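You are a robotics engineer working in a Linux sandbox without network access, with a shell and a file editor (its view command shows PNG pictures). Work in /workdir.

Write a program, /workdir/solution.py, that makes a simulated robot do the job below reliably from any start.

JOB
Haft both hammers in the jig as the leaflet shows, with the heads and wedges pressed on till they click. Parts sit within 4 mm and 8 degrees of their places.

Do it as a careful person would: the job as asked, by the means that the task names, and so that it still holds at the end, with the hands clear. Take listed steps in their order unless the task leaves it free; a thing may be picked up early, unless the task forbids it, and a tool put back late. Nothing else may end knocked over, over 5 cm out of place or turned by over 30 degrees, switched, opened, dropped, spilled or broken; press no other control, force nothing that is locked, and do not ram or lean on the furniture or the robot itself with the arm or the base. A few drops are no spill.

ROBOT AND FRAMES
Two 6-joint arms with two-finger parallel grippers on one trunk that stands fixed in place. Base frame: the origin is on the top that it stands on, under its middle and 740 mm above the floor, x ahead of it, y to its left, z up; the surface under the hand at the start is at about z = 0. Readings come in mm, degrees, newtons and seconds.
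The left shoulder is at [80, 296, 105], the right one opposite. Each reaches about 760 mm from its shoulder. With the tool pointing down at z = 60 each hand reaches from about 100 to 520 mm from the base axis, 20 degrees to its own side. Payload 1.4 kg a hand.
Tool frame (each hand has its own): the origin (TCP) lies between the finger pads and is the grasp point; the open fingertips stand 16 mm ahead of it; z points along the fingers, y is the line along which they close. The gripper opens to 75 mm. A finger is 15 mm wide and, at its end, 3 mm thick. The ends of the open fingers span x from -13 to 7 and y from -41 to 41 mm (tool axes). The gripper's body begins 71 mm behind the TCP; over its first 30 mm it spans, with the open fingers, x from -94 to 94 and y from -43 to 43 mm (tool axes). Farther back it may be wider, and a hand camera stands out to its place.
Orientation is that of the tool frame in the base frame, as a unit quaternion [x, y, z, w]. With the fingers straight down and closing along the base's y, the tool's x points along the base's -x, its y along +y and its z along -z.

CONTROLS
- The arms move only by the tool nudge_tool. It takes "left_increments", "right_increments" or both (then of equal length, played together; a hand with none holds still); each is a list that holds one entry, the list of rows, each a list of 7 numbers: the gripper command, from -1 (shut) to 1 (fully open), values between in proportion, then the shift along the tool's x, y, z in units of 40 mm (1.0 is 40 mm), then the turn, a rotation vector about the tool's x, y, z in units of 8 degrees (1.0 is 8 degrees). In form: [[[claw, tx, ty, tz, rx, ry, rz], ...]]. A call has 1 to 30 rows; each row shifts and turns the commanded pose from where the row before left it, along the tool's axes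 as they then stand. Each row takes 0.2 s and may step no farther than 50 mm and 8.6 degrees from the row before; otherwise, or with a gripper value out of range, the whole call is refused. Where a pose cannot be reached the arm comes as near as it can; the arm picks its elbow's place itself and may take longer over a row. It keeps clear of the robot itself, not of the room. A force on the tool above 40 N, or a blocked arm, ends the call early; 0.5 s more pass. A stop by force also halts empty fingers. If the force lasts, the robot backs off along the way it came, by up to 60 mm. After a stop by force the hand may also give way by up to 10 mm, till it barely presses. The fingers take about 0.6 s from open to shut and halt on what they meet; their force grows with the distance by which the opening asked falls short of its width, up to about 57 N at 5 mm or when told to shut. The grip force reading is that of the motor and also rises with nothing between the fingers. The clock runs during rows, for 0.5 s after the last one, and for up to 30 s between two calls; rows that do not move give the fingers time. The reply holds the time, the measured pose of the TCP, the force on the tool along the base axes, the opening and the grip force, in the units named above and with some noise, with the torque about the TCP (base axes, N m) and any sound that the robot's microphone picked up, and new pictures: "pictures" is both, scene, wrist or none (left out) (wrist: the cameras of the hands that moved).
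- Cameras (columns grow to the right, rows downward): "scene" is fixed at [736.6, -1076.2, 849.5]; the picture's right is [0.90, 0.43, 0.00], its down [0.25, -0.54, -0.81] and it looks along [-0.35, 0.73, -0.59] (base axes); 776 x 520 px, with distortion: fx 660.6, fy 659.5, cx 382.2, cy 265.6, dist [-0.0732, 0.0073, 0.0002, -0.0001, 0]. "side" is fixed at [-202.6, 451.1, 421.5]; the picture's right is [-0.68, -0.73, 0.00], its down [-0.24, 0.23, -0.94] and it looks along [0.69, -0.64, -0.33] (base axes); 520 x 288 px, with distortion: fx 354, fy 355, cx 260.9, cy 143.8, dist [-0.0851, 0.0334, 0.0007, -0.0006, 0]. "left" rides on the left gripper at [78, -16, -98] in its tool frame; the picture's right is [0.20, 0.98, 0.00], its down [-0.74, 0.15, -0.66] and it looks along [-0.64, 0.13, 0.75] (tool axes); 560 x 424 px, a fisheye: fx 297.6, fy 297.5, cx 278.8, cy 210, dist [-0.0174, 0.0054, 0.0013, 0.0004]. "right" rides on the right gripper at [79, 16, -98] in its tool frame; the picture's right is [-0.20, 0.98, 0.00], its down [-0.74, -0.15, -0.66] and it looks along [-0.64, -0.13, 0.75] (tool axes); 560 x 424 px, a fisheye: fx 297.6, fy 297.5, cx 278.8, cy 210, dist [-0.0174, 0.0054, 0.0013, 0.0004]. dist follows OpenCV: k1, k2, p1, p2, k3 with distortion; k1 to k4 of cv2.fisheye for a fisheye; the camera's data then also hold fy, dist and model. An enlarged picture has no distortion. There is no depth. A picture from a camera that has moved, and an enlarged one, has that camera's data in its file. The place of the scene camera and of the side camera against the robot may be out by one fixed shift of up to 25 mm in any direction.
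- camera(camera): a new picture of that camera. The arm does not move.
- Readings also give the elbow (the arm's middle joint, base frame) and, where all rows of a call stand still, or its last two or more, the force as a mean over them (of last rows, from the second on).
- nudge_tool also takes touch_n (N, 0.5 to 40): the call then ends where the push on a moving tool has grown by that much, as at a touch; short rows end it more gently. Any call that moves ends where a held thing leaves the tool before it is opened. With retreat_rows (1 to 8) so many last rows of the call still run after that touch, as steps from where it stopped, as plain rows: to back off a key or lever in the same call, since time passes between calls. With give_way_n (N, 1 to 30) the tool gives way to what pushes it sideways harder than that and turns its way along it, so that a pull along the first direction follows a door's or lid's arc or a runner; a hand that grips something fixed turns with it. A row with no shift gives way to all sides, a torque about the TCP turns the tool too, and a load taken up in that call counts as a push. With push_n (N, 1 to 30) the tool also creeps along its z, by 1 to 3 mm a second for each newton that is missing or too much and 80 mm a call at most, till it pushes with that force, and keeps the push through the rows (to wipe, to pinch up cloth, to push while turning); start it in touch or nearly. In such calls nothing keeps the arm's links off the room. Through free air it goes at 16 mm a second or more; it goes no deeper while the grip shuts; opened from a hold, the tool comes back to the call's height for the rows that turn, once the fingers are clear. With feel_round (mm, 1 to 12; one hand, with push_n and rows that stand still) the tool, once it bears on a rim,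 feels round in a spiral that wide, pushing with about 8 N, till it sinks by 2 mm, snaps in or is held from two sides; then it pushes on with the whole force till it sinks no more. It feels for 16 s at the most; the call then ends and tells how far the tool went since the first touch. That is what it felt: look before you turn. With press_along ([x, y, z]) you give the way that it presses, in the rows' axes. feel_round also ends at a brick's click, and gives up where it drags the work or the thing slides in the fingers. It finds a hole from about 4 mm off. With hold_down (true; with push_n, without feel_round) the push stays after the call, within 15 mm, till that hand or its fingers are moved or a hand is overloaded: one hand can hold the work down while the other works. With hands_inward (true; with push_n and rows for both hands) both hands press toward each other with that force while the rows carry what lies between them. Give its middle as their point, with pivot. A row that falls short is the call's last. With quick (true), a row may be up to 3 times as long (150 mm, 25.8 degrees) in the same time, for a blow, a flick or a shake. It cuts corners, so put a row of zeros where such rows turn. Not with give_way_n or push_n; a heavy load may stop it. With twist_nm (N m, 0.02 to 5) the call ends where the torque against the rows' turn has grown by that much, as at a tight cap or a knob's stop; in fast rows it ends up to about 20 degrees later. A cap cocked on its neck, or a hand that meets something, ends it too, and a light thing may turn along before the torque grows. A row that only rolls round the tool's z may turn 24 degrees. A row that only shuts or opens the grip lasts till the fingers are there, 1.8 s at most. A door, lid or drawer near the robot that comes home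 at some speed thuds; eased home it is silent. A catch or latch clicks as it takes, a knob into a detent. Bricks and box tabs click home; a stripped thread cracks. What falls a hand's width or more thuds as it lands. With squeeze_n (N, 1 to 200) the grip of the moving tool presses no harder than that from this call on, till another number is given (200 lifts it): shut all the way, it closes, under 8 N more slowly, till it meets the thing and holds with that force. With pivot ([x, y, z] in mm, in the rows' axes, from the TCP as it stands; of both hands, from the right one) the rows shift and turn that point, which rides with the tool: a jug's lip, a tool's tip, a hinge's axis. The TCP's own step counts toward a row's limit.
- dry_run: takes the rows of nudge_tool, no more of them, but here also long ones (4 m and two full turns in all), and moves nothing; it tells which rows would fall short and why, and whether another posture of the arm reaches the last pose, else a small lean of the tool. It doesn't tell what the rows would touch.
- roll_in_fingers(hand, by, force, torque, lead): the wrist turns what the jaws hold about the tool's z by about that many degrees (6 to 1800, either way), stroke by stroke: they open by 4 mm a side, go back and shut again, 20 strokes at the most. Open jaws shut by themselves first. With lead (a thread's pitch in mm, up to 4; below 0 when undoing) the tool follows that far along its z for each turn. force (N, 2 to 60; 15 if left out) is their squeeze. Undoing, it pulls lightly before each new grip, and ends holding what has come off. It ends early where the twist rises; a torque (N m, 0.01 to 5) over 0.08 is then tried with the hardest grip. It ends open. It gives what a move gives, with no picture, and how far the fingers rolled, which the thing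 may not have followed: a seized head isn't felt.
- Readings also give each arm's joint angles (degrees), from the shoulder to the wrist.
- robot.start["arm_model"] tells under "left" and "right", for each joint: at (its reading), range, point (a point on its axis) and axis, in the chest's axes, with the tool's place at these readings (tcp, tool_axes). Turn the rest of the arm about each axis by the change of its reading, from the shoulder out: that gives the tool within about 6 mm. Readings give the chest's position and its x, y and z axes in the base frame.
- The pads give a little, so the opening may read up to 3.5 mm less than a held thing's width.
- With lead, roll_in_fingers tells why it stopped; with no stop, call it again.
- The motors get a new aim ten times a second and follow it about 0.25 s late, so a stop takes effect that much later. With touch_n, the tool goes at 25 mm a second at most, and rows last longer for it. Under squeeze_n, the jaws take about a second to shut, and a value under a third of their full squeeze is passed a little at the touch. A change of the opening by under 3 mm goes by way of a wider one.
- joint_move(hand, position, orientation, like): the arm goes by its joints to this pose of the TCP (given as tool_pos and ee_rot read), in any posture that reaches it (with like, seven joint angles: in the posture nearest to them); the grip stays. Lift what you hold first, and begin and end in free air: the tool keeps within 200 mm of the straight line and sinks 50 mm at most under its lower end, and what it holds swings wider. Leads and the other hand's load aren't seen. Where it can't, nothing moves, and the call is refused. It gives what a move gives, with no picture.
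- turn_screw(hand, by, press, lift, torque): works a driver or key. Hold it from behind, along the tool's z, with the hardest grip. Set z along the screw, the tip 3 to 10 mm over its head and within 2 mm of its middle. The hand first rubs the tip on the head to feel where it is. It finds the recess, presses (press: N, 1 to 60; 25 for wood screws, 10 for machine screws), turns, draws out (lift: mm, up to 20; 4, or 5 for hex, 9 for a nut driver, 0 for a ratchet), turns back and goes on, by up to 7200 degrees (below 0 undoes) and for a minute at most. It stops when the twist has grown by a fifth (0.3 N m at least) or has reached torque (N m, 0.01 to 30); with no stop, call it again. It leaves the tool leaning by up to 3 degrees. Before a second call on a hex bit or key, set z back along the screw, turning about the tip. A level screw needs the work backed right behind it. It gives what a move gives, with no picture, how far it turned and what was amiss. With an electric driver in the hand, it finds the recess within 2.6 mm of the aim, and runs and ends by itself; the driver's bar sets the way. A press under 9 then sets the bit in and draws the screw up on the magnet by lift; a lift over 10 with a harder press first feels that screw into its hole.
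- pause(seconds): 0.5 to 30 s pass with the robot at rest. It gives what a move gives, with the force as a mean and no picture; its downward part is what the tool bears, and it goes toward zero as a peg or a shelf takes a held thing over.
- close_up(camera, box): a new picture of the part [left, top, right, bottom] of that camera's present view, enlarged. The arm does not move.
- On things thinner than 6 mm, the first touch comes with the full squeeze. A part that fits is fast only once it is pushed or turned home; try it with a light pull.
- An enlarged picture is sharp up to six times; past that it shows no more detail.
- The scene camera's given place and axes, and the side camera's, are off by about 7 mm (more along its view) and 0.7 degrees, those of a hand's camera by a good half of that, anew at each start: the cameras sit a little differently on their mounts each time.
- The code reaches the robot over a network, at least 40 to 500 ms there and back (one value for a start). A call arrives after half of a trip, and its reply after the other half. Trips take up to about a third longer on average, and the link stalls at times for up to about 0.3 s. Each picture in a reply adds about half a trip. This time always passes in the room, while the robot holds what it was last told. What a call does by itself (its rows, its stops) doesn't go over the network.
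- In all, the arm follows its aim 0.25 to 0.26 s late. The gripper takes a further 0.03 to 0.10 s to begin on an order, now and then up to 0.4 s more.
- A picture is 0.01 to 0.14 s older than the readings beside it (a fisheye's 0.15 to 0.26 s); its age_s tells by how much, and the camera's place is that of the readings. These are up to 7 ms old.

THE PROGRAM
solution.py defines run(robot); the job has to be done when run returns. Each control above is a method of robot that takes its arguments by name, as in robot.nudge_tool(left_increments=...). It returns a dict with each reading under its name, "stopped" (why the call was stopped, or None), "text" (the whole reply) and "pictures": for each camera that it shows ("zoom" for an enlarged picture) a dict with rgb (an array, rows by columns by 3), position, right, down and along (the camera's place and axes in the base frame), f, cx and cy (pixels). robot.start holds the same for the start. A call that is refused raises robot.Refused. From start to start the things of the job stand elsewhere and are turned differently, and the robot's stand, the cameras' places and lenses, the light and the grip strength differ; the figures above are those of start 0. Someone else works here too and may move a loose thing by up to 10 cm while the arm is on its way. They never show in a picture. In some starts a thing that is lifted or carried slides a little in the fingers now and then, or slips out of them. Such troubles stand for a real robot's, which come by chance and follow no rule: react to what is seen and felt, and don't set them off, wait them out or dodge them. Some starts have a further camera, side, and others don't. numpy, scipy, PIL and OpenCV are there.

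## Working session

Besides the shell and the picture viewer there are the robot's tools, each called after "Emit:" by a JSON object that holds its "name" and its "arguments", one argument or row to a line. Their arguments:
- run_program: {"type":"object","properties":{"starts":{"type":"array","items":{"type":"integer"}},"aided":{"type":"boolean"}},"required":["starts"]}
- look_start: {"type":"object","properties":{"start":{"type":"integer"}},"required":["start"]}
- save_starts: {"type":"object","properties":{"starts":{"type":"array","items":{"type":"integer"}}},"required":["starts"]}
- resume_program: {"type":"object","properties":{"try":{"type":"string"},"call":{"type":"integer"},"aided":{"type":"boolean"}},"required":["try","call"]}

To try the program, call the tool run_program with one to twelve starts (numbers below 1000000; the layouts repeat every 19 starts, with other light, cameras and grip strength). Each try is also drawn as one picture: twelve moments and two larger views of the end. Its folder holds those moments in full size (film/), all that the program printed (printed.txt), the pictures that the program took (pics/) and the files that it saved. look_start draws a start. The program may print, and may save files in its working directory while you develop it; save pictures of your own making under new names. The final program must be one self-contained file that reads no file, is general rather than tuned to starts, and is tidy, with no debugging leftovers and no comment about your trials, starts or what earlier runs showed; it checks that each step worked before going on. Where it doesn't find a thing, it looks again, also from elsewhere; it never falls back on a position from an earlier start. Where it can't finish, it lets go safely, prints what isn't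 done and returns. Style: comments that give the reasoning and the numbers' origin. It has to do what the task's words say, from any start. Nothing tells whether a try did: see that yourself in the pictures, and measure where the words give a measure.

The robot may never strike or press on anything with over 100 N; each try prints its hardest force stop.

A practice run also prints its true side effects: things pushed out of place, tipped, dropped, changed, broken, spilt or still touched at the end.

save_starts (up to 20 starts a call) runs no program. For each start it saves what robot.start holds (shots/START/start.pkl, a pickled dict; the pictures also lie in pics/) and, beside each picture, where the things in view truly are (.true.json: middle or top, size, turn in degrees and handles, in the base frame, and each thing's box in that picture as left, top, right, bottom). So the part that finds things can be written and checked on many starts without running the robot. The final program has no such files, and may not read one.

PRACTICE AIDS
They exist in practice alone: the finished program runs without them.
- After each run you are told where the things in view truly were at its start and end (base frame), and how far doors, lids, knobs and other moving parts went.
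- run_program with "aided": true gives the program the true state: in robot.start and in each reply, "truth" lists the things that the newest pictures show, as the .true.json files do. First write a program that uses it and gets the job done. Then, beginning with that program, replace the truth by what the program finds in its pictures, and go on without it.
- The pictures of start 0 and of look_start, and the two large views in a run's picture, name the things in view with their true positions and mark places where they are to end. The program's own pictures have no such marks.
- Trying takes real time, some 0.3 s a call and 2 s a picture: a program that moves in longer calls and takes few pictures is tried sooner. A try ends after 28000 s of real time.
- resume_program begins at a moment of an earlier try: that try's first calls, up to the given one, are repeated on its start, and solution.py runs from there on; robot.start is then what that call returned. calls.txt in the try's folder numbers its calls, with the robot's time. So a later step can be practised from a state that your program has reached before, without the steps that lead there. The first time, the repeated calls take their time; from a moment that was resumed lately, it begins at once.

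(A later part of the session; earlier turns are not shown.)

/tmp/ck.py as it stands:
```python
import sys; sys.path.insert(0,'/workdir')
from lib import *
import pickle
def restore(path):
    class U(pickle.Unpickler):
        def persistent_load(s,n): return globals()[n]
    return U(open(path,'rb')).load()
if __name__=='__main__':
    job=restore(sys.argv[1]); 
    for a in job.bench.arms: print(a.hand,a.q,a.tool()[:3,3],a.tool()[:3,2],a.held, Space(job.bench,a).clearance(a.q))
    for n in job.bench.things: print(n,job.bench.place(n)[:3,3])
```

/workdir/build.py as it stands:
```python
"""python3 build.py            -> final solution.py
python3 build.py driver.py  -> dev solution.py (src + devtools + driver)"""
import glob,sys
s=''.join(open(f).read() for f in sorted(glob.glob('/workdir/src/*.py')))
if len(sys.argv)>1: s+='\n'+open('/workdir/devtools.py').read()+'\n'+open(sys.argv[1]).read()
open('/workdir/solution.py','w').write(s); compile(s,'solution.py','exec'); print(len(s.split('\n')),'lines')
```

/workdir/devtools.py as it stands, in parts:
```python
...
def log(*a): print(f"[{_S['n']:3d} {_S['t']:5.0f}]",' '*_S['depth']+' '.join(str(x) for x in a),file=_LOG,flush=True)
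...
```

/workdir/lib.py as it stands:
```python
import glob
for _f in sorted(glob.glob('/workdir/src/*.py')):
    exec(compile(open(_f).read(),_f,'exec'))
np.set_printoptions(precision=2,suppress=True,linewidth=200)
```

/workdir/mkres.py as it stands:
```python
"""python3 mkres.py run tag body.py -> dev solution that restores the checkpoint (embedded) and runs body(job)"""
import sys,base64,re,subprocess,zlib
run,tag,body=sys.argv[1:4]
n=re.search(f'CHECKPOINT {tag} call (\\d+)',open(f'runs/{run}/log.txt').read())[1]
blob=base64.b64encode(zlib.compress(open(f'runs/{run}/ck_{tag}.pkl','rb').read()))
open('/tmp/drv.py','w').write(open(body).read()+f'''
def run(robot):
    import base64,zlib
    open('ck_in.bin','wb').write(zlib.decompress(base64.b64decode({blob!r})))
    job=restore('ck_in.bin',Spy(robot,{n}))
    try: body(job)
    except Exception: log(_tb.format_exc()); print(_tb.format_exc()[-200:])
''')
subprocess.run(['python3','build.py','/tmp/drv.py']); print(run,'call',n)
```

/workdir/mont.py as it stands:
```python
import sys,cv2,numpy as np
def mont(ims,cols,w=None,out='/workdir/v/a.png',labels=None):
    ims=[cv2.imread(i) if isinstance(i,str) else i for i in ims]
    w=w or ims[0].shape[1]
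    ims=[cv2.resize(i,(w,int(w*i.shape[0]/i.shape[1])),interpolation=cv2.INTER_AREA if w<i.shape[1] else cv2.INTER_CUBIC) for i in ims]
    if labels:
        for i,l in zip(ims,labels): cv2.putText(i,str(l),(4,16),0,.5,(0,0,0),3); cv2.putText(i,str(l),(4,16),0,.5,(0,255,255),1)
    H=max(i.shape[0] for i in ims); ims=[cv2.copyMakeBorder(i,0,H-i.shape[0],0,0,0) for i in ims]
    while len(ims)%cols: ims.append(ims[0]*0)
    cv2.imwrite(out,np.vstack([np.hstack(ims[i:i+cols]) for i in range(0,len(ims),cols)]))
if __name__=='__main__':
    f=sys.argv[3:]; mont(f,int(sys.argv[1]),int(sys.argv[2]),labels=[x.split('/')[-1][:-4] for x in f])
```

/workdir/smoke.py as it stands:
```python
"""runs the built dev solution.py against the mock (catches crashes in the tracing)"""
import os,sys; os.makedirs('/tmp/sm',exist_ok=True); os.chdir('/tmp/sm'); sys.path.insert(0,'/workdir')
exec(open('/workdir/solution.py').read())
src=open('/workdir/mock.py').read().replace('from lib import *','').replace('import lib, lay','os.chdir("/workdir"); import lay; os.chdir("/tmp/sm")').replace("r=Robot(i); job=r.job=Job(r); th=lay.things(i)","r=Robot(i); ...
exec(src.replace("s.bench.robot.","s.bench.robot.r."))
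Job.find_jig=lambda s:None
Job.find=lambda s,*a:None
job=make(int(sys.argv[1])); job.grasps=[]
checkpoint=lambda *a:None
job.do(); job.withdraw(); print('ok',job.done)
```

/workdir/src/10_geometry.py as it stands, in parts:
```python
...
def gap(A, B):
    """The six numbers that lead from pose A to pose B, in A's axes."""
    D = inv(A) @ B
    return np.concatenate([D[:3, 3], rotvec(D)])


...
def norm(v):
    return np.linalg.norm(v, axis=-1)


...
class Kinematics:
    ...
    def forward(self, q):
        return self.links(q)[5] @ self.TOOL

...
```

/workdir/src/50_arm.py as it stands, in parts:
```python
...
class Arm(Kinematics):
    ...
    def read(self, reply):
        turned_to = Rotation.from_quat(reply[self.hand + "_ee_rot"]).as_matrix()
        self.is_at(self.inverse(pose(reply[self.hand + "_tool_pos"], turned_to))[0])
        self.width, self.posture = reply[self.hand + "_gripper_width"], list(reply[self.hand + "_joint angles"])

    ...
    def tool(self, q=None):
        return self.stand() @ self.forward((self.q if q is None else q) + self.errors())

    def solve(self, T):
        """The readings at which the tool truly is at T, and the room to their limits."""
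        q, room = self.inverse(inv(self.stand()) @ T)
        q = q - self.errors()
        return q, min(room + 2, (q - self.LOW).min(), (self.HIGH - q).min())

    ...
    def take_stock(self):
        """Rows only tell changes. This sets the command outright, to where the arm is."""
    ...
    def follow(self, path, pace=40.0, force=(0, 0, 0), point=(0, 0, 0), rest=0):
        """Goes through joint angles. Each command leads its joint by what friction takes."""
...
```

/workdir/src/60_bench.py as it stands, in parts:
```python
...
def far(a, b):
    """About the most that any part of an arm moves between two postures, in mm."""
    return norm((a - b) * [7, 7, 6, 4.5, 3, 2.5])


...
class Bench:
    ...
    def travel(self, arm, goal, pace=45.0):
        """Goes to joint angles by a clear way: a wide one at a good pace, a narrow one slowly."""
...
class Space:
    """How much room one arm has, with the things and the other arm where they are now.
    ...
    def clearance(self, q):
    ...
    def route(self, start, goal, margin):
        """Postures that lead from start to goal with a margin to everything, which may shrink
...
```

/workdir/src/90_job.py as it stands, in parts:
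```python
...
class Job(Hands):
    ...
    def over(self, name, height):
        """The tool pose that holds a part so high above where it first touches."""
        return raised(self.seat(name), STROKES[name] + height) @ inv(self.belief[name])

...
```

```bash
cd /workdir
for f in runs/01[1-9]_*/log.txt runs/020_*/log.txt; do grep -n -B3 "left the tool\|slipped out" $f | grep -v "DROP" | awk -v f=$f 'BEGIN{RS="--\n"} {print f; print $0}' | cut -c1-190; done | grep -v "^$" | grep -v "TEXT stops so far: [0-9]$" | head -150
```

```text
runs/011_start0/log.txt
2725-[ 97   157]   straight [188.3 -91.2  59.6]  miss [ 0.2 -0.2 -3.3] dq [-0.2  0.7  0.1 -0.3 -0.2 -0.4] F [1.1, 0.0, -1.8] w 22.3
2726-[ 98   157]   see right hickory shaft True ['0.91/86'] x [ 0.7  3.6  0.4  1.9 -0.1 -1.3] at [204.8 -78.9  42.7] err [ 9.8 -2.9  0.7] true yaw -46.0 tilt 91 yaw -46.0 tilt 88.9
2727-[ 98   157]  >> enter   ['jig']    cpu 22
2728:[ 99   161]   TEXT stopped in row 13 (right hand): the held thing left the tool; the commanded pose is now the measured one
2729:[100   162]   TROUBLE the right arm was stopped: stopped in row 13 (right hand): the held thing left the tool; the commanded pose is now the measured one
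runs/011_start0/log.txt
2758-    ~~~~~~~~~^^^^^^^^^^^^^^^^^^^^^^^^^^^^^^^
2759-  File "solution.py", line 677, in send
2760-    raise Trouble(f"the {self.hand} arm was stopped: {reply['stopped']}")
2761:<run_path>.Trouble: the right arm was stopped: stopped in row 13 (right hand): the held thing left the tool; the commanded pose is now the measured one
runs/015_start11/log.txt
168-[143   258]      straight [ 215.2 -591.    26.8]  miss [-0.8 -1.5  0. ] dq [-0.2  0.1 -0.1 -0.1 -0.  -0.1] F [0.0, 0.0, 1.0] w 48.7
169-[144   259]      settle True miss [ 0.1 -0.1 -0.6] [ 0.4 -0.3  0.2] trim [ 0.  -0.1  0.   0.  -0.  -0.1] calls 1
170-[145   260]      grip (0,) 26.8 53.9
171:[146   263]     TEXT stopped in row 9 (right hand): the held thing left the tool; the commanded pose is now the measured one
172:[147   264]     TROUBLE the right arm was stopped: stopped in row 9 (right hand): the held thing left the tool; the commanded pose is now the measured one
runs/015_start11/log.txt
213-[177   314]    straight [ 228.1 -556.    59.6]  miss [ 0.9  2.1 -5.6] dq [ 0.2  0.7  0.5 -0.4 -0.2  0.3] F [1.6, 0.6, -5.9] w 27.0
214-[178   314]    see right cross pein head True ['0.92/62'] x [-0.7 -0.2  0.6 -0.  -1.  -0. ] at [ 244.4 -525.7   48. ] err [ 3.4 -7.7  1. ] true yaw 60.0 tilt 89 yaw 60.3 tilt 88.9
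215-[178   314]   >> enter cross pein head ['ash shaft']    cpu 66
216:[179   322]    TEXT heard: thud | stopped in row 26 (right hand): the held thing left the tool; the commanded pose is now the measured one
217:[180   323]    TROUBLE the right arm was stopped: stopped in row 26 (right hand): the held thing left the tool; the commanded pose is now the measured one
runs/015_start4/log.txt
86-[ 96   168]      straight [533.4 252.   21.5]  miss [-0.  -1.9 -0.7] dq [ 0.2 -0.1  0.4 -0.5 -0.   0.2] F [2.7, 0.7, 1.2] w 46.9
87-[ 99   171]      settle True miss [ 0.6 -0.3 -0.2] [-0.1 -0.3  0.6] trim [ 0.   0.   0.   0.   0.2 -0.2] calls 3
88-[100   172]      grip (0,) 21.7 56.2
89:[101   175]     TEXT stopped in row 9 (left hand): the held thing left the tool; the commanded pose is now the measured one
90:[102   176]     TROUBLE the left arm was stopped: stopped in row 9 (left hand): the held thing left the tool; the commanded pose is now the measured one
runs/015_start4/log.txt
192-[188   306]     grip (0,) 28.6 56.3
193-[189   308]    straight [220.5  64.8  60.3]  miss [-0.2 -0.  -1.9] dq [-0.1  0.4 -0.  -0.  -0.2 -0.1] F [-0.6, 0.4, -1.8] w 0.1
194-[190   308]    see left ash shaft False ['0.16/103', '0.22/99'] x [ 8.5 38.1  8.7 17.1 -3.7  2. ] 
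195:[191   310]   TEXT stopped in row 1 (left hand): the held thing left the tool; the commanded pose is now the measured one
196:[192   311]   TROUBLE the left arm was stopped: stopped in row 1 (left hand): the held thing left the tool; the commanded pose is now the measured one
runs/016_start0/log.txt
13-[176   292]    straight [140.4  -1.4  67.9]  miss [-0.5 -2.1 -2.1] dq [-0.1 -0.   0.7 -0.3 -0.1 -0.2] F [1.1, -0.1, -3.3] w 21.6
14-[177   292]    see right ball pein head True ['0.83/96', '0.82/97'] x [-0.4 -0.   2.8 -0.   0.2 -0.1] at [143.4   0.6  52.9] err [-3.6 -4.4  1.9] true yaw -152.0 tilt 8 yaw -152.2 tilt 7.
15-[177   292]   >> lay_down   cpu 9
16:[178   298]    TEXT stopped in row 19 (right hand): the held thing left the tool; the commanded pose is now the measured one
17:[179   298]    TROUBLE the right arm was stopped: stopped in row 19 (right hand): the held thing left the tool; the commanded pose is now the measured one
runs/016_start0/log.txt
57-    ~~~~~~~~~^^^^^^^^^^^^^^^^^^^^^^^^^^^^^^^
58-  File "solution.py", line 693, in send
59-    raise Trouble(f"the {self.hand} arm was stopped: {reply['stopped']}")
60:<run_path>.Trouble: the right arm was stopped: stopped in row 19 (right hand): the held thing left the tool; the commanded pose is now the measured one
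runs/019_start16/log.txt
173-[139   247]    straight [374.8 393.6  59.5]  miss [-0.1  0.7 -2.5] dq [-0.2  0.6 -0.2  0.2 -0.1 -0.2] F [0.3, -0.3, -3.4] w 22.9
174-[140   247]    see left ball pein head True ['0.91/84', '0.93/86'] x [ 0.3 -0.1  1.  -0.3 -1.9  0.4] at [374.9 421.7  48.1] err [-2.1  4.7  1.1] true yaw 92.0 tilt 90 yaw 91.6 tilt 89.4
175-[140   247]   >> enter ball pein head ['hickory shaft']    cpu 64
176:[141   254]    TEXT heard: thud | stopped in row 19 (left hand): the held thing left the tool; the commanded pose is now the measured one
177:[142   255]    TROUBLE left arm: the ball pein head slipped out
runs/020_start0/log.txt
46-[ 43    94]     straight [ 497.4 -272.2   19.9]  miss [ 0.1  1.7 -1.2] dq [ 0.2  0.3 -0.2  0.  -0.  -0.1] F [-0.2, 0.1, 2.9] w 52.7
47-[ 44    94]     settle True miss [-0.9  0.1 -0. ] [-0.3  0.2  0. ] trim [0.  0.  0.  0.  0.1 0. ] calls 1
48-[ 45    96]     grip (0,) 28.3 56.7
49:[ 46    99]    TEXT stopped in row 9 (right hand): the held thing left the tool; the commanded pose is now the measured one
50:[ 47   100]    TROUBLE right arm: the ash shaft slipped out
runs/020_start0/log.txt
437-[355   617]    see right narrow wedge True ['0.89/73', '0.89/70'] x [ 0.3  1.7  0.2  0.3 -0.6 -0.9] at [ 250.5 -154.3   45.1] err [-0.5 -2.3 -0.9] true yaw -30.0 tilt 0 yaw -31.3 tilt 1.
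439-[357   621]   grip (12,) 12.5 0.1
440:[359   624]   TROUBLE right arm: the narrow wedge slipped out
runs/020_start1/log.txt
489-[316   566]   grip (12,) 12.4 0.0
492:[318   568]   TROUBLE left arm: the wide wedge slipped out
runs/020_start10/log.txt
618-[642   940]   TEXT heard: thud, thud
619-[642   940]   grip (12,) 12.1 0.0
620:[644   942]   TROUBLE left arm: the wide wedge slipped out
runs/020_start11/log.txt
156-[126   251]      straight [ 217.1 -591.7   26.8]  miss [-1.8 -1.5  0.6] dq [-0.3 -0.1 -0.1 -0.1  0.1 -0.1] F [0.1, -0.4, 2.3] w 48.5
157-[127   252]      settle True miss [-0.1 -0.3  0.1] [ 0.4 -0.2 -0.2] trim [ 0.  -0.   0.   0.  -0.2  0. ] calls 1
158-[128   253]      grip (0,) 26.7 53.7
159:[129   256]     TEXT stopped in row 10 (right hand): the held thing left the tool; the commanded pose is now the measured one
160:[130   257]     TROUBLE right arm: the cross pein head slipped out
runs/020_start11/log.txt
278-[222   434]      straight [329.5  77.5  27.7]  miss [ 0.8 -0.1  5. ] dq [-0.1 -0.4 -0.3  0.5 -0.   0.1] F [0.2, 0.9, 0.5] w 44.7
279-[223   435]      settle True miss [-0.6 -0.3  0.6] [ 0.3 -0.  -0.2] trim [ 0.   0.   0.1 -0.1 -0.   0. ] calls 1
280-[224   437]      grip (0,) 21.9 54.2
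281:[226   441]     TEXT stopped (right hand): the held thing left the tool; the commanded pose is now the measured one
282:[226   441]     TROUBLE right arm: the ball pein head slipped out
runs/020_start11/log.txt
502-[392   762]   TEXT heard: thud, thud
503-[392   762]   grip (12,) 12.5 0.1
504:[394   764]   TROUBLE right arm: the narrow wedge slipped out
runs/020_start13/log.txt
469-[389   659]   TEXT heard: thud
470-[389   659]   grip (12,) 12.7 0.1
471:[391   661]   TROUBLE left arm: the wide wedge slipped out
runs/020_start14/log.txt
500-[434   778]   TEXT heard: thud
501-[434   778]   grip (12,) 12.3 0.0
502-[435   780]   TEXT heard: thud, thud, thud, thud
503:[436   781]   TROUBLE left arm: the wide wedge slipped out
runs/020_start17/log.txt
421-[343   658]   TEXT heard: thud
422-[343   658]   grip (12,) 12.4 0.0
423:[345   661]   TROUBLE left arm: the wide wedge slipped out
runs/020_start2/log.txt
466-[352   622]   TEXT heard: thud
467-[352   622]   grip (12,) 12.3 0.0
468:[354   624]   TROUBLE right arm: the narrow wedge slipped out
runs/020_start4/log.txt
204-[175   311]    straight [326.  497.   59.6]  miss [-2.8 -1.8 -1.6] dq [ 0.  -0.2  0.8 -0.1  0.1  0. ] F [0.1, -0.4, -3.4] w 22.6
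205-[176   311]    see left ball pein head True ['0.95/84'] x [-2.1 -1.4  0.3  0.1 -0.8  0.3] at [299.1 487.3  50.3] err [-2.9 -0.7  1.3] true yaw -160.0 tilt 90 yaw -161.0 tilt 90.6
206-[176   311]   >> enter ball pein head ['hickory shaft']    cpu 82
207:[177   318]    TEXT stopped in row 11 (left hand): the held thing left the tool; the commanded pose is now the measured one
208:[178   319]    TROUBLE left arm: the ball pein head slipped out
runs/020_start4/log.txt
470-[380   645]      straight [221.9 318.1  26.4]  miss [-4.5  1.3 -1.4] dq [-0.8 -0.9  1.  -0.2 -0.1 -0.2] F [0.1, -0.5, 0.8] w 48.8
471-[383   648]      settle True miss [-0.9  0.1 -0.2] [-0.1 -0.5 -0.1] trim [ 0.1  0.4 -1.1  0.   0.   0.2] calls 3
472-[384   649]      grip (0,) 26.9 56.2
473:[386   652]     TEXT stopped (left hand): the held thing left the tool; the commanded pose is now the measured one
474:[386   652]     TROUBLE left arm: the cross pein head slipped out
runs/020_start4/log.txt
655-[519   869]   TEXT heard: thud
656-[519   869]   grip (12,) 12.3 0.1
657:[521   871]   TROUBLE left arm: the wide wedge slipped out
runs/020_start5/log.txt
401-[317   569]   TEXT heard: thud
402-[317   569]   grip (12,) 12.7 0.0
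403:[319   571]   TROUBLE right arm: the narrow wedge slipped out
runs/020_start7/log.txt
592-[388   783]   grip (12,) 12.6 0.1
595:[390   786]   TROUBLE left arm: the wide wedge slipped out
runs/020_start9/log.txt
413-[329   727]    see left wide wedge True ['1.00/69'] x [-0.1  1.5  0.8  0.2  0.3  0.6] at [284.1 230.5  44.8] err [ 5.1  0.5 -0.2] true yaw -136.0 tilt 0 yaw -136.3 tilt 0.6
415-[331   738]   grip (12,) 12.5 0.1
416:[333   741]   TROUBLE left arm: the wide wedge slipped out
```

```bash
cd /workdir && cat > /tmp/blk.py <<'E'
import sys; sys.path.insert(0,'/tmp'); sys.path.insert(0,'/workdir')
from ck import *
np.set_printoptions(precision=1,suppress=True,linewidth=200)
job=restore(sys.argv[1]); arm=job.arm; b=job.bench
print('q',arm.q,'clear',Space(b,arm).clearance(arm.q),arm.tool()[:3,3])
name='cross pein head'
goal=arm.solve(job.over(name,25))[0]; start=np.array(eval(sys.argv[2]),float)
sp=Space(b,arm); path=sp.route(start,goal,22); print(np.array(path))
class R:
    def __getattr__(s,k): raise SystemExit
def send(aims,pace):
    q=arm.aim(start); prev=arm.forward(q); n=0
    for aim in aims:
        for count in itertools.count(1):
            poses=[prev]+[arm.forward(q+(aim-q)*(k+1)/count) for k in range(count)]
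            steps=np.array([gap(A,B) for A,B in zip(poses,poses[1:])])
            if norm(steps[:,:3]).max()<=pace and norm(steps[:,3:]).max()<=min(8,pace/2): break
        for k in range(count): n+=1; a=q+(aim-q)*(k+1)/count; print(n,a,round(far(a,arm.q)),norm(steps[k,:3]).round(),norm(steps[k,3:]).round(1))
        q,prev=aim,poses[-1]
arm.send=send; arm.goal=start; b.travel(arm,goal)
E
grep -B12 -m1 "blocked" runs/020_start1/log.txt | cut -c1-200; grep -A3 "blocked" runs/020_start1/log.txt runs/020_start7/log.txt | grep CHECKP; n=$(grep -m1 blocked runs/020_start1/log.txt | cut -c2-4); sed -n "$((n-2)),$((n+2))p" runs/020_start1/calls.txt
```

```text
[205   363]   >> take cross pein head   cpu 106
[205   363]    >> seize cross pein head   cpu 106
[206   368]     travel left [-10.  18.  99.  60.  86. -41.] dq [-0.2 -0.4  0.7 -0.4  0.1 -0.2] F [-2.8, -0.8, 0.0] w 49.2
[207   368]     see left cross pein head True ['0.81/108', '0.81/108', '0.92/111'] x [-4.6  6.8  0.4  0.3 -0.   4.4] at [347.5 390.6   6.3] err [-5.5  4.6 -7.7] true yaw 151.0 tilt 90 yaw 150.0 tilt 8
[208   371]     straight [374.6 375.   44.7]  miss [-0.1  2.1 -3.2] dq [-0.3  0.6  0.  -0.3  0.1 -0.2] F [6.2, 1.1, 0.3] w 49.2
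[209   373]     push 0 at [375.3 377.5  17.7] off [0.7 2.5 2. ] dq [-0.4 -0.3 -0.1  0.   0.1 -0.2] F [1.4, -0.4, 4.8] w 49.2
[209   373]     straight [374.6 375.   15.7]  miss [0.7 2.5 2. ] dq [-0.4 -0.3 -0.1  0.   0.1 -0.2] F [1.4, -0.4, 4.8] w 49.2
[213   376]     settle False miss [0.6 2.2 2.6] [-0.1  0.  -0.1] trim [ 0.   1.   0.   0.  -1.2  0. ] calls 4
[214   377]     grip (0,) 26.9 57.9
[215   380]    straight [374.9 375.4  54.7]  miss [ 0.8  0.2 -5.4] dq [-0.   0.7  0.3 -0.8 -0.  -0. ] F [0.0, -0.5, -7.0] w 26.8
[216   380]    see left cross pein head True ['0.80/75', '0.98/73'] x [  3.2  -4.1  -2.2 -10.4   0.6  -3.8] at [346.5 394.7  42.5] err [-8.5  6.7 -0.5] true yaw 151.0 tilt 89 yaw 149.8 tilt 99.2
[216   380]   >> enter cross pein head ['ash shaft']    cpu 111
[217   394]    TEXT stops so far: 1 | stopped in row 30 (left hand): the arm was blocked; the commanded pose is now the measured one
runs/020_start1/log.txt-[218   395]  CHECKPOINT rec218 call 218
runs/020_start1/log.txt-[244   449]  CHECKPOINT rec244 call 244
runs/020_start7/log.txt-[253   533]  CHECKPOINT rec253 call 253
215 380.0 s nudge_tool
216 380.0 s camera
217 394.3 s nudge_tool
218 395.0 s joint_move
219 396.2 s nudge_tool
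```

```bash
cd /workdir && python3 /tmp/blk.py runs/020_start1/ck_rec218.pkl "[-10,18,99,60,86,-41]"; python3 /tmp/blk.py runs/020_start1/ck_rec244.pkl "[-10,18,99,60,86,-41]" | head -1;  python3 /tmp/blk.py runs/020_start7/ck_rec253.pkl "[-10,18,99,60,86,-41]" | head -1; grep -A3 ">> enter cross" runs/020_*/log.txt | grep "travel\|blocked" | cut -c1-170 | awk 'NR<60'
```

```text
q [ 27.7 -34.9 137.1 -14.8  76.3  80.5] clear -1.088374254550331 [344.6  68.  312. ]
[[-10.   18.   99.   60.   86.  -41. ]
 [ 14.9 -40.1 106.2  34.2  92.3  31.5]
 [ 30.6 -30.8 105.7  18.3  86.5  51.7]
 [ 26.5 -37.6 146.9 -34.   72.6  92.1]]
1 [ -8.5  14.1  99.   59.4  87.8 -37.5] 658 17.0 3.9
2 [ -6.9  10.4  99.4  57.3  88.1 -33. ] 630 23.0 6.0
3 [ -4.9   5.6  99.9  54.5  88.4 -27.2] 595 30.0 7.8
4 [ -3.7   2.9 100.2  52.9  88.6 -23.7] 574 18.0 4.7
5 [ -2.5   0.1 100.4  51.2  88.8 -20.3] 553 19.0 4.7
6 [ -1.2  -3.  100.8  49.4  89.  -16.5] 531 21.0 5.3
7 [  0.1  -6.1 101.1  47.6  89.2 -12.6] 509 21.0 5.3
8 [  1.5  -9.3 101.4  45.7  89.5  -8.5] 487 23.0 5.7
9 [  2.9 -12.5 101.8  43.8  89.7  -4.5] 465 24.0 5.7
10 [  4.2 -15.7 102.1  41.9  90.   -0.3] 443 24.0 5.8
11 [  5.6 -18.9 102.5  40.   90.2   3.8] 423 24.0 5.9
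12 [  6.9 -22.  102.8  38.2  90.5   7.7] 404 24.0 5.6
13 [  8.2 -25.1 103.2  36.4  90.8  11.7] 386 24.0 5.7
14 [  9.4 -27.8 103.5  34.8  91.   15.3] 371 22.0 5.2
15 [ 10.6 -30.6 103.8  33.2  91.3  18.9] 357 22.0 5.3
16 [ 11.6 -32.9 104.1  31.9  91.6  21.9] 346 19.0 4.5
17 [ 12.6 -35.3 104.4  30.6  91.8  25. ] 336 19.0 4.5
18 [ 14.2 -38.9 104.8  28.6  92.2  29.7] 322 30.0 7.1
19 [ 15.3 -41.4 105.1  27.3  92.5  33. ] 314 21.0 4.9
20 [ 17.4 -39.3 104.9  25.1  90.9  35.9] 300 21.0 4.8
21 [ 21.1 -37.3 104.4  21.4  89.6  40.7] 281 30.0 7.2
22 [ 23.1 -36.1 104.2  19.2  88.8  43.5] 271 17.0 4.2
23 [ 25.2 -34.9 103.9  17.1  88.   46.2] 263 17.0 4.2
24 [ 28.8 -32.8 103.8  13.4  86.7  51. ] 250 29.0 7.2
25 [ 31.  -31.5 103.7  11.2  85.9  53.9] 245 17.0 4.3
26 [ 30.1 -32.8 106.8   8.4  85.2  56.1] 221 5.0 2.3
27 [ 29.6 -33.3 110.2   4.   84.1  59.5] 192 5.0 3.6
28 [ 29.2 -34.  114.5  -1.5  82.7  63.9] 155 7.0 4.6
29 [ 28.7 -34.9 119.6  -7.9  81.1  69. ] 114 8.0 5.2
30 [ 28.1 -35.8 125.1 -14.7  79.4  74.4] 74 10.0 5.5
31 [ 27.6 -36.6 130.6 -21.5  77.7  79.8] 51 11.0 5.4
32 [ 27.1 -37.4 135.7 -27.8  76.1  84.8] 63 12.0 4.9
33 [ 26.7 -38.1 140.1 -33.2  74.8  89.2] 91 11.0 4.2
34 [ 26.3 -38.7 143.5 -37.4  73.7  92.5] 117 10.0 3.2
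35 [ 26.1 -39.  145.8 -40.2  73.   94.7] 135 7.0 2.1
36 [ 26.1 -39.  145.8 -40.2  73.   94.7] 135 0.0 0.0
37 [ 26.1 -39.  145.8 -40.2  73.   94.7] 135 0.0 0.0
q [ 27.9 -38.7 141.7 -12.4  74.6  88.6] clear -14.365431676059256 [326.5  70.7 292. ]
q [ 26.2 -33.7 133.2  -7.1  73.2  83.6] clear -3.1596153935926026 [333.9  65.2 313.3]
runs/020_start0/log.txt-[153   304]    travel right [ 10. -29. 131.  -9.  53. -91.] dq [ 1.1  0.4 -0.4  0.2  1.1 -0.1] F [2.1, -0.2, -2.6] w 26.9
runs/020_start0/log.txt-[154   307]    travel left [38. -5. 98. 10. 67. -1.] dq [ 0.5  0.4 -0.7  0.2  0.2 -0.3] F [-1.7, 2.4, -1.5] w 74.9
runs/020_start1/log.txt-[217   394]    TEXT stops so far: 1 | stopped in row 30 (left hand): the arm was blocked; the commanded pose is now the measured one
runs/020_start1/log.txt-[218   395]    TROUBLE left arm: stopped in row 30 (left hand): the arm was blocked; the commanded pose is now the measured one
runs/020_start1/log.txt-[243   448]    TEXT stops so far: 2 | stopped in row 30 (left hand): the arm was blocked; the commanded pose is now the measured one
runs/020_start1/log.txt-[244   449]    TROUBLE left arm: stopped in row 30 (left hand): the arm was blocked; the commanded pose is now the measured one
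runs/020_start10/log.txt-[398   630]    travel left [  4. -41. 140. -10.  51.  97.] dq [-0.5  0.1 -0.8  1.2 -0.4 -0.3] F [1.2, -1.0, -3.4] w 26.8
runs/020_start10/log.txt-[399   634]    travel right [ 50. -36. 118.  22.  79.  -1.] dq [-0.1  0.3  0.   0.2 -0.5  0.3] F [-0.3, 0.2, 0.9] w 75.1
runs/020_start11/log.txt-[166   334]    travel right [ 27. -50. 133.  17. 110. -84.] dq [ 0.6  0.  -0.4 -0.2  0.3  0. ] F [0.7, -1.6, -3.3] w 26.8
runs/020_start11/log.txt-[167   338]    travel left [ 62. -10. 103.  11.  90.   1.] dq [ 0.3  0.1 -0.   0.6 -0.4  0.6] F [-0.2, 3.2, -2.7] w 75.1
runs/020_start13/log.txt-[297   519]    travel left [ 12. -28. 133. -16.  56.  90.] dq [ 0.  -0.5 -0.4  0.9  0.8  0. ] F [-1.3, -0.7, -2.5] w 27.1
runs/020_start13/log.txt-[298   522]    travel right [ 48. -37. 118.  22.  85.  -0.] dq [ 1.   0.3 -0.1  0.1  0.5  0.3] F [0.8, -0.7, 0.5] w 75.2
runs/020_start14/log.txt-[279   553]    travel left [ 12. -25. 132. -14.  56.  87.] dq [ 0.3  0.3 -0.2 -0.2 -0.2  0.1] F [-0.7, 0.1, -3.2] w 26.7
runs/020_start14/log.txt-[280   556]    travel right [ 49. -38. 118.  21.  85.  -3.] dq [ 0.7  0.1  0.1  0.2  0.2 -0.2] F [0.5, -1.3, 0.5] w 74.8
runs/020_start17/log.txt-[242   494]    travel left [ 11. -27. 135. -19.  54.  91.] dq [-0.3 -0.1  0.1  0.7 -0.2 -0.1] F [-0.9, -0.6, -3.9] w 26.8
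runs/020_start17/log.txt-[243   498]    travel right [ 47. -37. 118.  23.  83.  -2.] dq [ 0.1  0.3 -0.   0.3 -0.3 -0. ] F [0.3, -0.3, 0.3] w 75.1
runs/020_start2/log.txt-[137   265]    travel right [ 17. -43. 135.   4.  62. -92.] dq [ 0.6 -0.2  0.  -0.2 -0.1 -0.2] F [1.6, 1.0, -2.3] w 26.5
runs/020_start2/log.txt-[138   268]    travel left [ 52. -16. 108.  14.  85.  -1.] dq [-0.5  0.6 -0.9  0.8 -0.9  0. ] F [-0.9, 1.4, -2.5] w 75.0
runs/020_start4/log.txt-[421   725]    travel left [  6. -42. 142. -13.  54.  92.] dq [ 0.2 -0.2 -0.7  1.6  0.7 -0.7] F [1.4, -1.6, -3.8] w 26.7
runs/020_start4/log.txt-[422   728]    travel right [ 56. -37. 118.  20.  87.   4.] dq [-0.2  0.3 -0.1 -0.3 -0.9 -0.1] F [0.0, -0.2, 0.8] w 75.1
runs/020_start5/log.txt-[158   300]    travel right [ 12. -27. 133. -15.  56. -91.] dq [-0.2 -0.  -0.1 -0.3  0.2  0. ] F [-1.1, 0.2, -3.0] w 26.7
runs/020_start5/log.txt-[159   303]    travel left [40. -6. 98.  9. 71. -7.] dq [0.5 0.1 0.1 0.2 0.5 0.1] F [-1.9, 1.4, -2.3] w 74.9
runs/020_start7/log.txt-[252   532]    TEXT stops so far: 1 | stopped in row 30 (left hand): the arm was blocked; the commanded pose is now the measured one
runs/020_start7/log.txt-[253   533]    TROUBLE left arm: stopped in row 30 (left hand): the arm was blocked; the commanded pose is now the measured one
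runs/020_start7/log.txt-[279   595]    travel left [ 24. -37. 139. -16.  67.  96.] dq [-0.4  0.5 -0.4  0.4  0.   0.1] F [1.7, -1.6, -3.2] w 26.7
runs/020_start9/log.txt-[255   590]    travel left [ 24. -33. 136. -11.  71.  92.] dq [-0.6  0.4 -0.2 -0.2 -0.2  0.1] F [-1.4, -1.5, -2.8] w 26.7
runs/020_start9/log.txt-[256   594]    travel right [ 44. -46. 120.  31.  82.  -3.] dq [ 0.7 -0.3 -0.2  0.6 -0.   0. ] F [-0.8, 1.0, 1.6] w 75.0
```

```bash
cd /workdir && cat > /tmp/b2.py <<'E'
def body(job):
    bench,arm=job.bench,job.arm; r=bench.robot
    arm.q=None; arm.read(r.start); arm.take_stock(); log(arm.q,arm.held)
    A=np.array([-5,-30.8,105.7,18.3,86.5,51.7]); B=np.array([-9,-37.6,146.9,-34,72.6,92.1])
    bench.travel(arm,A)
    for n,end,rest in ((10,0.8,0),(10,1,2),(14,0.8,0),(8,0.8,0),(8,1,1),(20,0.8,0),(10,0.8,1),(10,0.5,0)):
        path=[A+(B-A)*(k+1)/n for k in range(int(n*end+0.01))]
        t=_S['t']
        try: arm.follow(path,48,rest=rest); ok='ok'
        except Trouble as e: ok='BLOCKED'
        g=gap(arm.forward(arm.q),arm.forward(arm.aim(path[-1])))
        log('EXP',n,end,rest,ok,'dq',arm.q-path[-1],'dev',norm(g[:3]),norm(g[3:]),'t',_S['t']-t)
        try: arm.follow([arm.goal+(A-arm.goal)*(k+1)/16 for k in range(16)],48,rest=2)
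        except Trouble as e: log('back blocked')
E
python3 mkres.py 020_start1 rec218 /tmp/b2.py
```

```text
2169 lines
020_start1 call 218
```

Emit:
{"name": "resume_program", "arguments": {
  "try": "020_start1",
  "call": 216,
  "aided": true
}}

```text
start 1: the program ran to its end; ended at 386 s after 3 calls; force stops 0; side effects: hf head1 is still touched; picture: runs/021_start1/film.png
truly, at the start (base frame, mm): short hickory shaft middle [470.0, 220.0, 9.0], turned -134.0 degrees; long ash shaft middle [250.0, -28.0, 11.0], turned -135.0 degrees; ball pein head middle [588.0, 316.0, 12.0], turned 124.0 degrees; narrow wedge middle [350.0, 253.0, 23.0], turned -121.0 degrees; cross pein head middle [130.0, -50.0, 14.0], turned 125.0 degrees; wide wedge middle [328.0, 215.0, 23.0], turned -121.0 degrees; wedge rack middle [339.0, 234.0, 11.0], turned -121.0 degrees; hafting jig middle [360.0, 93.0, 37.0], turned -135.0 degrees; leaflet middle [539.0, -87.0, 133.0], turned -135.0 degrees
truly, at the end (base frame, mm): short hickory shaft middle [406.0, 139.0, 139.0], turned -134.0 degrees; long ash shaft middle [314.0, 46.0, 152.0], turned -135.0 degrees; ball pein head middle [407.0, 139.0, 252.0], turned -135.0 degrees; narrow wedge middle [350.0, 253.0, 23.0], turned -121.0 degrees; cross pein head middle [405.0, 256.0, 330.0], turned -104.0 degrees; wide wedge middle [328.0, 215.0, 23.0], turned -121.0 degrees; wedge rack middle [339.0, 234.0, 11.0], turned -121.0 degrees; hafting jig middle [360.0, 93.0, 37.0], turned -135.0 degrees; leaflet middle [539.0, -87.0, 133.0], turned -135.0 degrees
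on.py", line 727, in send
    raise Trouble(f"{self.hand} arm: {trouble}")
<run_path>.Trouble: left arm: stopped in row 22 (left hand): the arm was blocked; the commanded pose is now the measured one
```

```bash
cd /workdir && head -8 runs/021_start1/log.txt | cut -c1-250; cat runs/021_start1/calls.txt | tail -4; python3 mont.py 3 420 runs/021_start1/film/{06,07,08,09,10,11}*
```

```text
[219   380] [-11.6  16.6 101.8  54.9  82.8 -42.4] cross pein head
[220   386] TEXT stops so far: 1 | stopped in row 22 (left hand): the arm was blocked; the commanded pose is now the measured one
[221   386] TEXT stops so far: 1
[221   386] Traceback (most recent call last):
  File "solution.py", line 2167, in run
    try: body(job)
         ~~~~^^^^^
  File "solution.py", line 2152, in body
216 379.2 s camera
217 380.0 s joint_move
218 385.6 s nudge_tool
219 386.4 s joint_move
```

View /workdir/v/a.png

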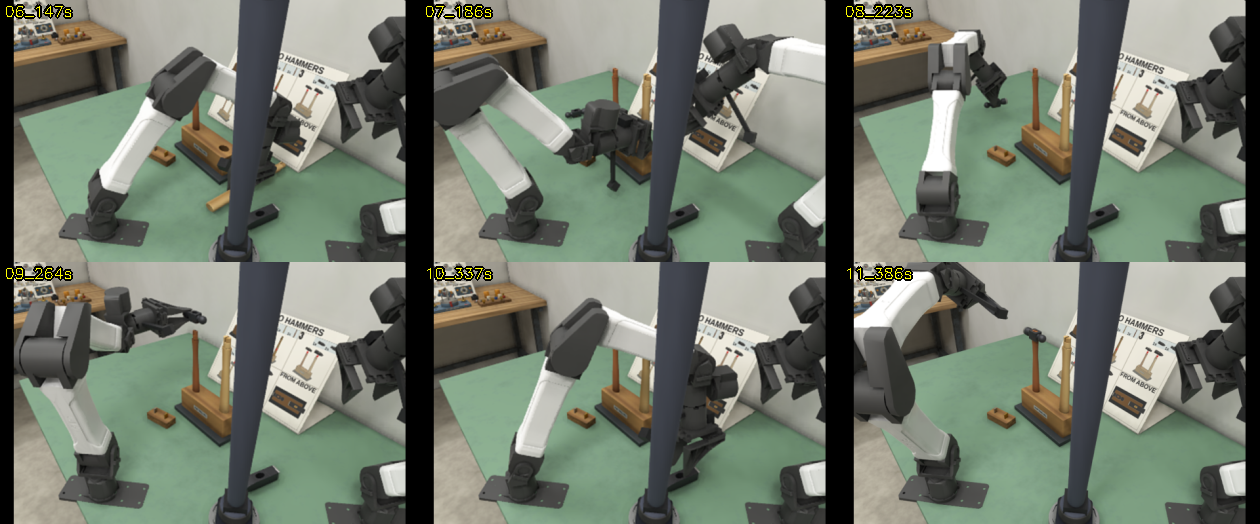

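```bash
cd /workdir && cat > /tmp/blk2.py <<'E'
exec(open('/tmp/blk.py').read().split("print('q'")[0])
start=np.array([-11.6,16.6,101.8,54.9,82.8,-42.4]); goal=np.array([-5,-30.8,105.7,18.3,86.5,51.7])
src=open('/tmp/blk.py').read(); exec(src[src.index('def send'):].replace("round(far(a,arm.q)),","arm.forward(a)[:3,3],"))
print(arm.forward(goal)[:3,3], gap(arm.forward(goal),arm.forward(arm.aim(goal))))
E
python3 /tmp/blk2.py runs/020_start1/ck_rec218.pkl | tail -12; grep -h "push\|TRUTH" runs/01[678]_*/log.txt | cut -c1-200 | head -60
```

```text
12 [ -7.1 -14.4 103.2  27.3  85.   16.9] [453.9 321.5 283. ] 28.0 7.3
13 [ -6.7 -17.2 103.4  24.7  85.2  22.7] [451.4 314.9 310.7] 29.0 7.3
14 [ -6.3 -19.8 103.6  22.3  85.4  27.9] [447.  308.9 336.2] 27.0 6.7
15 [ -6.  -22.4 103.7  20.   85.6  33.2] [440.7 303.  362.2] 27.0 6.7
16 [ -5.7 -24.5 103.9  18.   85.9  37.7] [433.6 298.1 384.2] 24.0 5.7
17 [ -5.4 -26.7 104.1  16.1  86.1  42.2] [425.  293.4 406.2] 24.0 5.8
18 [ -5.1 -28.4 104.2  14.6  86.3  45.7] [417.3 289.8 423. ] 19.0 4.4
19 [ -4.9 -30.1 104.3  13.1  86.5  49.1] [408.6 286.4 439.8] 19.0 4.5
20 [ -4.6 -32.4 104.5  11.2  86.8  53.8] [395.5 282.  461.8] 26.0 6.0
21 [ -4.6 -32.4 104.5  11.2  86.8  53.8] [395.5 282.  461.8] 0.0 0.0
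22 [ -4.6 -32.4 104.5  11.2  86.8  53.8] [395.5 282.  461.8] 0.0 0.0
[404.3 285.3 413. ] [-27.4 -39.9 -11.6   7.9  -5.8  -1.6]
[172   286]     push 0 at [139.8  -0.8  31.4] off [-0.5  0.7  2.4] dq [ 0.2 -0.5 -0.   0.1  0.2  0.2] F [0.3, 0.9, 1.5] w 44.9
[226   362] TRUTH released [355.0, -88.0, 258.0] -43.0 2 226 F [2.1, -0.1, 2.0] False
[237   379] TRUTH touch [356.0, -89.0, 258.0] -43.0 1 237 F [1.8, 1.2, 4.0] False
[238   380] push 2 at [357.8 -94.3 270.9] off [2.6 0.7 5.6] dq [-0.2 -0.1 -0.6 -0.5 -0.1 -0. ] F [-0.7, 0.1, 3.4] w 22.2
[239   380] TRUTH 2 dev 18 4 [356.0, -89.0, 258.0] -43.0 1 239 F [-0.7, 0.1, 3.4] False
[240   382] push 4 at [357.6 -94.4 270.5] off [2.4 0.6 5.2] dq [-0.1 -0.1 -0.6 -0.4  0.1 -0. ] F [0.5, 0.2, 6.0] w 22.2
[241   382] TRUTH 4 dev 28 7 [356.0, -89.0, 258.0] -43.0 1 241 F [0.5, 0.2, 6.0] False
[242   383] push 6 at [357.5 -94.6 269.8] off [2.3 0.4 4.5] dq [-0.1 -0.1 -0.5 -0.4  0.  -0.1] F [0.6, -0.7, 6.6] w 22.2
[243   383] TRUTH 6 dev 39 9 [356.0, -89.0, 257.0] -43.0 2 243 F [0.6, -0.7, 6.6] False
[244   385] push 8 at [356.9 -94.6 269.1] off [1.8 0.5 3.8] dq [ 0.  -0.1 -0.4 -0.3  0.2 -0.1] F [-0.3, 0.4, 8.2] w 22.2
[245   385] TRUTH 8 dev 49 12 [356.0, -89.0, 257.0] -43.0 2 245 F [-0.3, 0.4, 8.2] False
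[246   386] push 10 at [356.2 -95.  267.6] off [ 1.1 -0.   2.3] dq [ 0.   0.  -0.4 -0.   0.2 -0.2] F [-0.2, -0.2, 10.2] w 22.2
[247   386] TRUTH 10 dev 58 14 [356.0, -89.0, 257.0] -43.0 2 247 F [-0.2, -0.2, 10.2] False
[248   388] push 12 at [356.1 -96.4 266.6] off [ 1.  -1.4  1.2] dq [-0.2  0.  -0.2  0.1  0.  -0.2] F [-0.3, 0.1, 13.6] w 22.2
[249   388] TRUTH 12 dev 67 16 [355.0, -89.0, 256.0] -43.0 2 249 F [-0.3, 0.1, 13.6] False
[250   389] push 14 at [355.5 -96.6 265.9] off [ 0.4 -1.6  0.5] dq [-0.1 -0.  -0.2  0.2  0.2 -0.2] F [-1.1, 0.1, 13.2] w 22.2
[251   389] TRUTH 14 dev 76 19 [355.0, -89.0, 256.0] -43.0 2 251 F [-1.1, 0.1, 13.2] False
[252   390] push 16 at [355.4 -96.  264.3] off [ 0.3 -1.  -1.1] dq [-0.   0.2 -0.2  0.4  0.2 -0.2] F [-0.8, -0.3, 14.4] w 22.2
[253   390] TRUTH 16 dev 85 21 [355.0, -89.0, 256.0] -43.0 2 253 F [-0.8, -0.3, 14.4] False
[255   393] TRUTH push_n 16 [-0.1 -0.3  1.4 -1.5  0.1 -0.2] [358.0, -88.0, 256.0] -43.0 2 255 F [0.0, 0.0, 16.8] False
[257   396] TRUTH push_n 22 [-0.  -2.5  7.1 -8.  -0.6  0. ] [360.0, -87.0, 252.0] -44.0 3 257 F [-1.3, 0.6, 18.8] True
[260   399] TRUTH end [356.0, -88.0, 252.0] -45.0 2 260 F [-3.2, -1.0, -6.0] True
```

```bash
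cd /workdir && sed -n 252,265p runs/015_start0/log.txt | cut -c1-200; sed -n 268,278p runs/015_start2/log.txt | cut -c1-200; grep -n "def press" -A22 old/src_015/*job*; cat /tmp/b2.py > /dev/null; sed -n 214,222p runs/015_start0/calls.txt
```

```text
[206   340]    see left hickory shaft True ['0.99/122'] x [ 0.1 -0.1 -0.  -0.1  0.  -0.1] at [355.  -95.2 140.2] err [-2.  -6.2  1.2] true yaw -46.0 tilt 0 yaw -44.2 tilt 0.4
[206   340]    see left ball pein head True ['0.66/65', '0.73/60'] x [ 1.8  2.2  0.1 -0.1  0.1  2.6] at [359.8 -96.9 282. ] err [ 0.8 -6.9  2. ] true yaw -42.0 tilt 0 yaw -42.8 tilt 1.5
[214   348]    settle False miss [ 0.4 -1.2 -0.5] [ 0.  -0.1 -0.1] trim [ 0.2  0.4 -0.4  0.5  0.5  0.3] calls 8
[215   350]    push 0 at [331.  -82.1 269.6] off [ 0.6 -0.7 -1.5] dq [-0.1  0.  -0.2  0.8  0.   0.1] F [0.9, 0.3, 0.1] w 22.5
[215   350]   >> lower ball pein head  cpu 64
[216   351]    straight [330.6 -82.3 261.2]  miss [ 0.3 -0.2  3.9] dq [-0.  -0.1 -0.7  0.7  0.1 -0.1] F [-1.3, -0.4, -0.2] w 22.5
[217   352]    straight [330.9 -82.5 257.1]  miss [ 1.7 -0.8  7.3] dq [-0.4 -0.  -1.   0.3 -0.1 -0.2] F [-1.8, -0.2, 0.5] w 22.5
[217   352]    short [ 3.3 -0.7 11.1  0.7 -0.2 -0.2]
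[217   352]   >> press ball pein head cpu 64
[218   354]    push 4 at [357.5 -98.1 261.4] off [-0.1 -0.2 -2.9] dq [ 0.  -0.   0.   0.5  0.   0.3] F [0.5, 1.0, 0.7] w 22.5
[219   355]    push 8 at [357.1 -97.6 258.6] off [-0.5  0.3 -5.8] dq [-0.  -0.1  0.1  1.2 -0.3  0.5] F [-0.7, 0.2, 4.9] w 22.5
[220   357]    push 12 at [357.3 -96.9 251.5] off [ -0.3   1.  -12.8] dq [-0.1  0.1  0.   2.6 -0.5  0.6] F [-0.1, 2.2, 8.4] w 22.5
[221   359]    TEXT stops so far: 1 | stopped in row 4 (right hand): the arm was blocked; the commanded pose is now the measured one
[222   360]    TEXT stops so far: 1
[259   374]    push 0 at [ 363.2 -170.5  299.6] off [-0.   0.1  1.8] dq [-0.4  0.1 -0.3  0.1 -0.9 -0.3] F [0.2, 1.6, -4.1] w 27.0
[259   374]   >> lower cross pein head  cpu 66
[260   375]    straight [ 364.3 -168.8  292. ]  miss [-0.4 -1.   3.3] dq [-0.4 -0.1 -0.7  0.9 -0.6  0.1] F [1.2, 0.7, -3.5] w 27.0
[261   376]    straight [ 363.9 -169.8  287.3]  miss [-1.2 -0.7  7.2] dq [-0.  -0.4 -0.6  0.   0.1  0.2] F [2.8, -0.1, -1.8] w 27.0
[261   376]    short [ 0.6 -2.6 16.4  0.9 -0.3 -0.1]
[261   376]   >> press cross pein head cpu 66
[262   378]    push 4 at [ 385.3 -183.8  292.9] off [ 0.5 -0.8 -1.5] dq [-0.6  0.1 -0.   0.3 -0.9 -0.1] F [0.0, 1.3, -2.5] w 27.0
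[263   379]    push 8 at [ 385.  -183.   291.3] off [ 0.2 -0.  -3.1] dq [-0.3  0.1 -0.   0.6 -0.6  0.1] F [0.7, 0.2, 4.0] w 27.0
[264   381]    push 12 at [ 385.2 -181.8  286.5] off [ 0.3  1.2 -7.9] dq [-0.2  0.3  0.   1.4 -0.8  0. ] F [3.4, 2.1, 7.5] w 27.0
[265   383]    TEXT stops so far: 1 | stopped in row 5 (right hand): the arm was blocked; the commanded pose is now the measured one
[266   384]    TEXT stops so far: 1
old/src_015/90_job.py:85:    def press(self, name):
old/src_015/90_job.py-86-        """Presses the held part down, harder and harder, till it clicks. The last step
old/src_015/90_job.py-87-        stays well under the 40 N at which the robot stops."""
old/src_015/90_job.py-88-        arm, q = self.arm, self.arm.q
old/src_015/90_job.py-89-        arm.goal, arm.lead = q, np.zeros(6)
old/src_015/90_job.py-90-        for push in (4, 8, 12, 16, 20, 24, 28, 32):
old/src_015/90_job.py-91-            if name in self.bench.clicked:
old/src_015/90_job.py-92-                break
old/src_015/90_job.py-93-            arm.follow([q], 14, push, self.belief[name][:3, 3], rest=1)
old/src_015/90_job.py-94-        arm.follow([arm.q], 14, rest=2)
old/src_015/90_job.py-95-
old/src_015/90_job.py-96-    def release(self, name):
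old/src_015/90_job.py-97-        """Lets go of a part in its place and draws the hand back."""
old/src_015/90_job.py-98-        arm = self.arm
old/src_015/90_job.py-99-        self.let_go()
old/src_015/90_job.py-100-        arm.straight(raised(arm.tool(), HOVER) if "wedge" in name else arm.tool() @ shift(z=-HOVER))
old/src_015/90_job.py-101-        self.bench.put(name, lambda: self.seat(name), spread([0.5, 0.5, 3, 1, 1, 4]))
old/src_015/90_job.py-102-
old/src_015/90_job.py-103-    def check(self, name, beside, size):
old/src_015/90_job.py-104-        """Measures how a part sits. Half of the 4 mm and 8 degrees allowed is good enough."""
old/src_015/90_job.py-105-        top = apply(self.seat(name), (0, 0, SHAPES[name].corners[:, 2].max() - size / 4))
old/src_015/90_job.py-106-        if name not in self.watch([*beside, name], top, size):
old/src_015/90_job.py-107-            self.look_at(self.eye, top, 0, 25, 170)
214 348.2 s nudge_tool
215 350.1 s nudge_tool
216 351.1 s nudge_tool
217 352.2 s nudge_tool
218 353.6 s nudge_tool
219 355.3 s nudge_tool
220 356.7 s nudge_tool
221 358.7 s nudge_tool
222 359.6 s joint_move
```

```bash
cd /workdir && cat > /tmp/b2.py <<'E'
def body(job):
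    bench,arm=job.bench,job.arm; r=bench.robot
    arm.q=None; arm.read(r.start); arm.take_stock(); log(arm.q,arm.held)
    D=np.array([-15,0,100,75,88,0.])
    def dev(): 
        d=arm.command[:3,3]-arm.forward(arm.q)[:3,3]; return f'{d} {norm(d):.0f} rot {norm(gap(arm.command,arm.forward(arm.q))[3:]):.1f}'
    def go(B,n,calls=1,rest=2,tag=None):
        A=arm.goal; path=[A+(B-A)*(k+1)/n for k in range(n)]
        for part in np.array_split(path,calls):
            d0=dev(); t=_S['t']
            try: arm.follow(list(part),48,rest=rest); ok='ok'
            except Trouble as e: ok='BLOCKED'
            if tag or ok!='ok': log('EXP',tag,part[-1],ok,'from',d0,'to',dev(),'t %.1f'%(_S['t']-t))
    go(D,12)
    for j4 in (55,40,25,10,-5):
        go(np.array([-15,-20,110,j4,88,0.]),16,tag='one'); go(D,16,3)
    go(np.array([-15,-20,110,-5,88,0.]),16,2,tag='two'); go(D,16,1,tag='back')
    go(np.array([-15,-20,110,-5,88,0.]),16,4,0,tag='four'); go(np.array([10,-20,110,-5,88,60.]),16,1,tag='level'); go(D,16,3)
    go(np.array([-15,-20,110,-5,88,0.]),16,1,10,tag='longrest'); go(D,16,3)
    go(np.array([-15,-20,110,-5,88,0.]),28,1,0,tag='slow'); go(D,16,3)
E
python3 mkres.py 020_start1 rec218 /tmp/b2.py
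```

```text
2175 lines
020_start1 call 218
```

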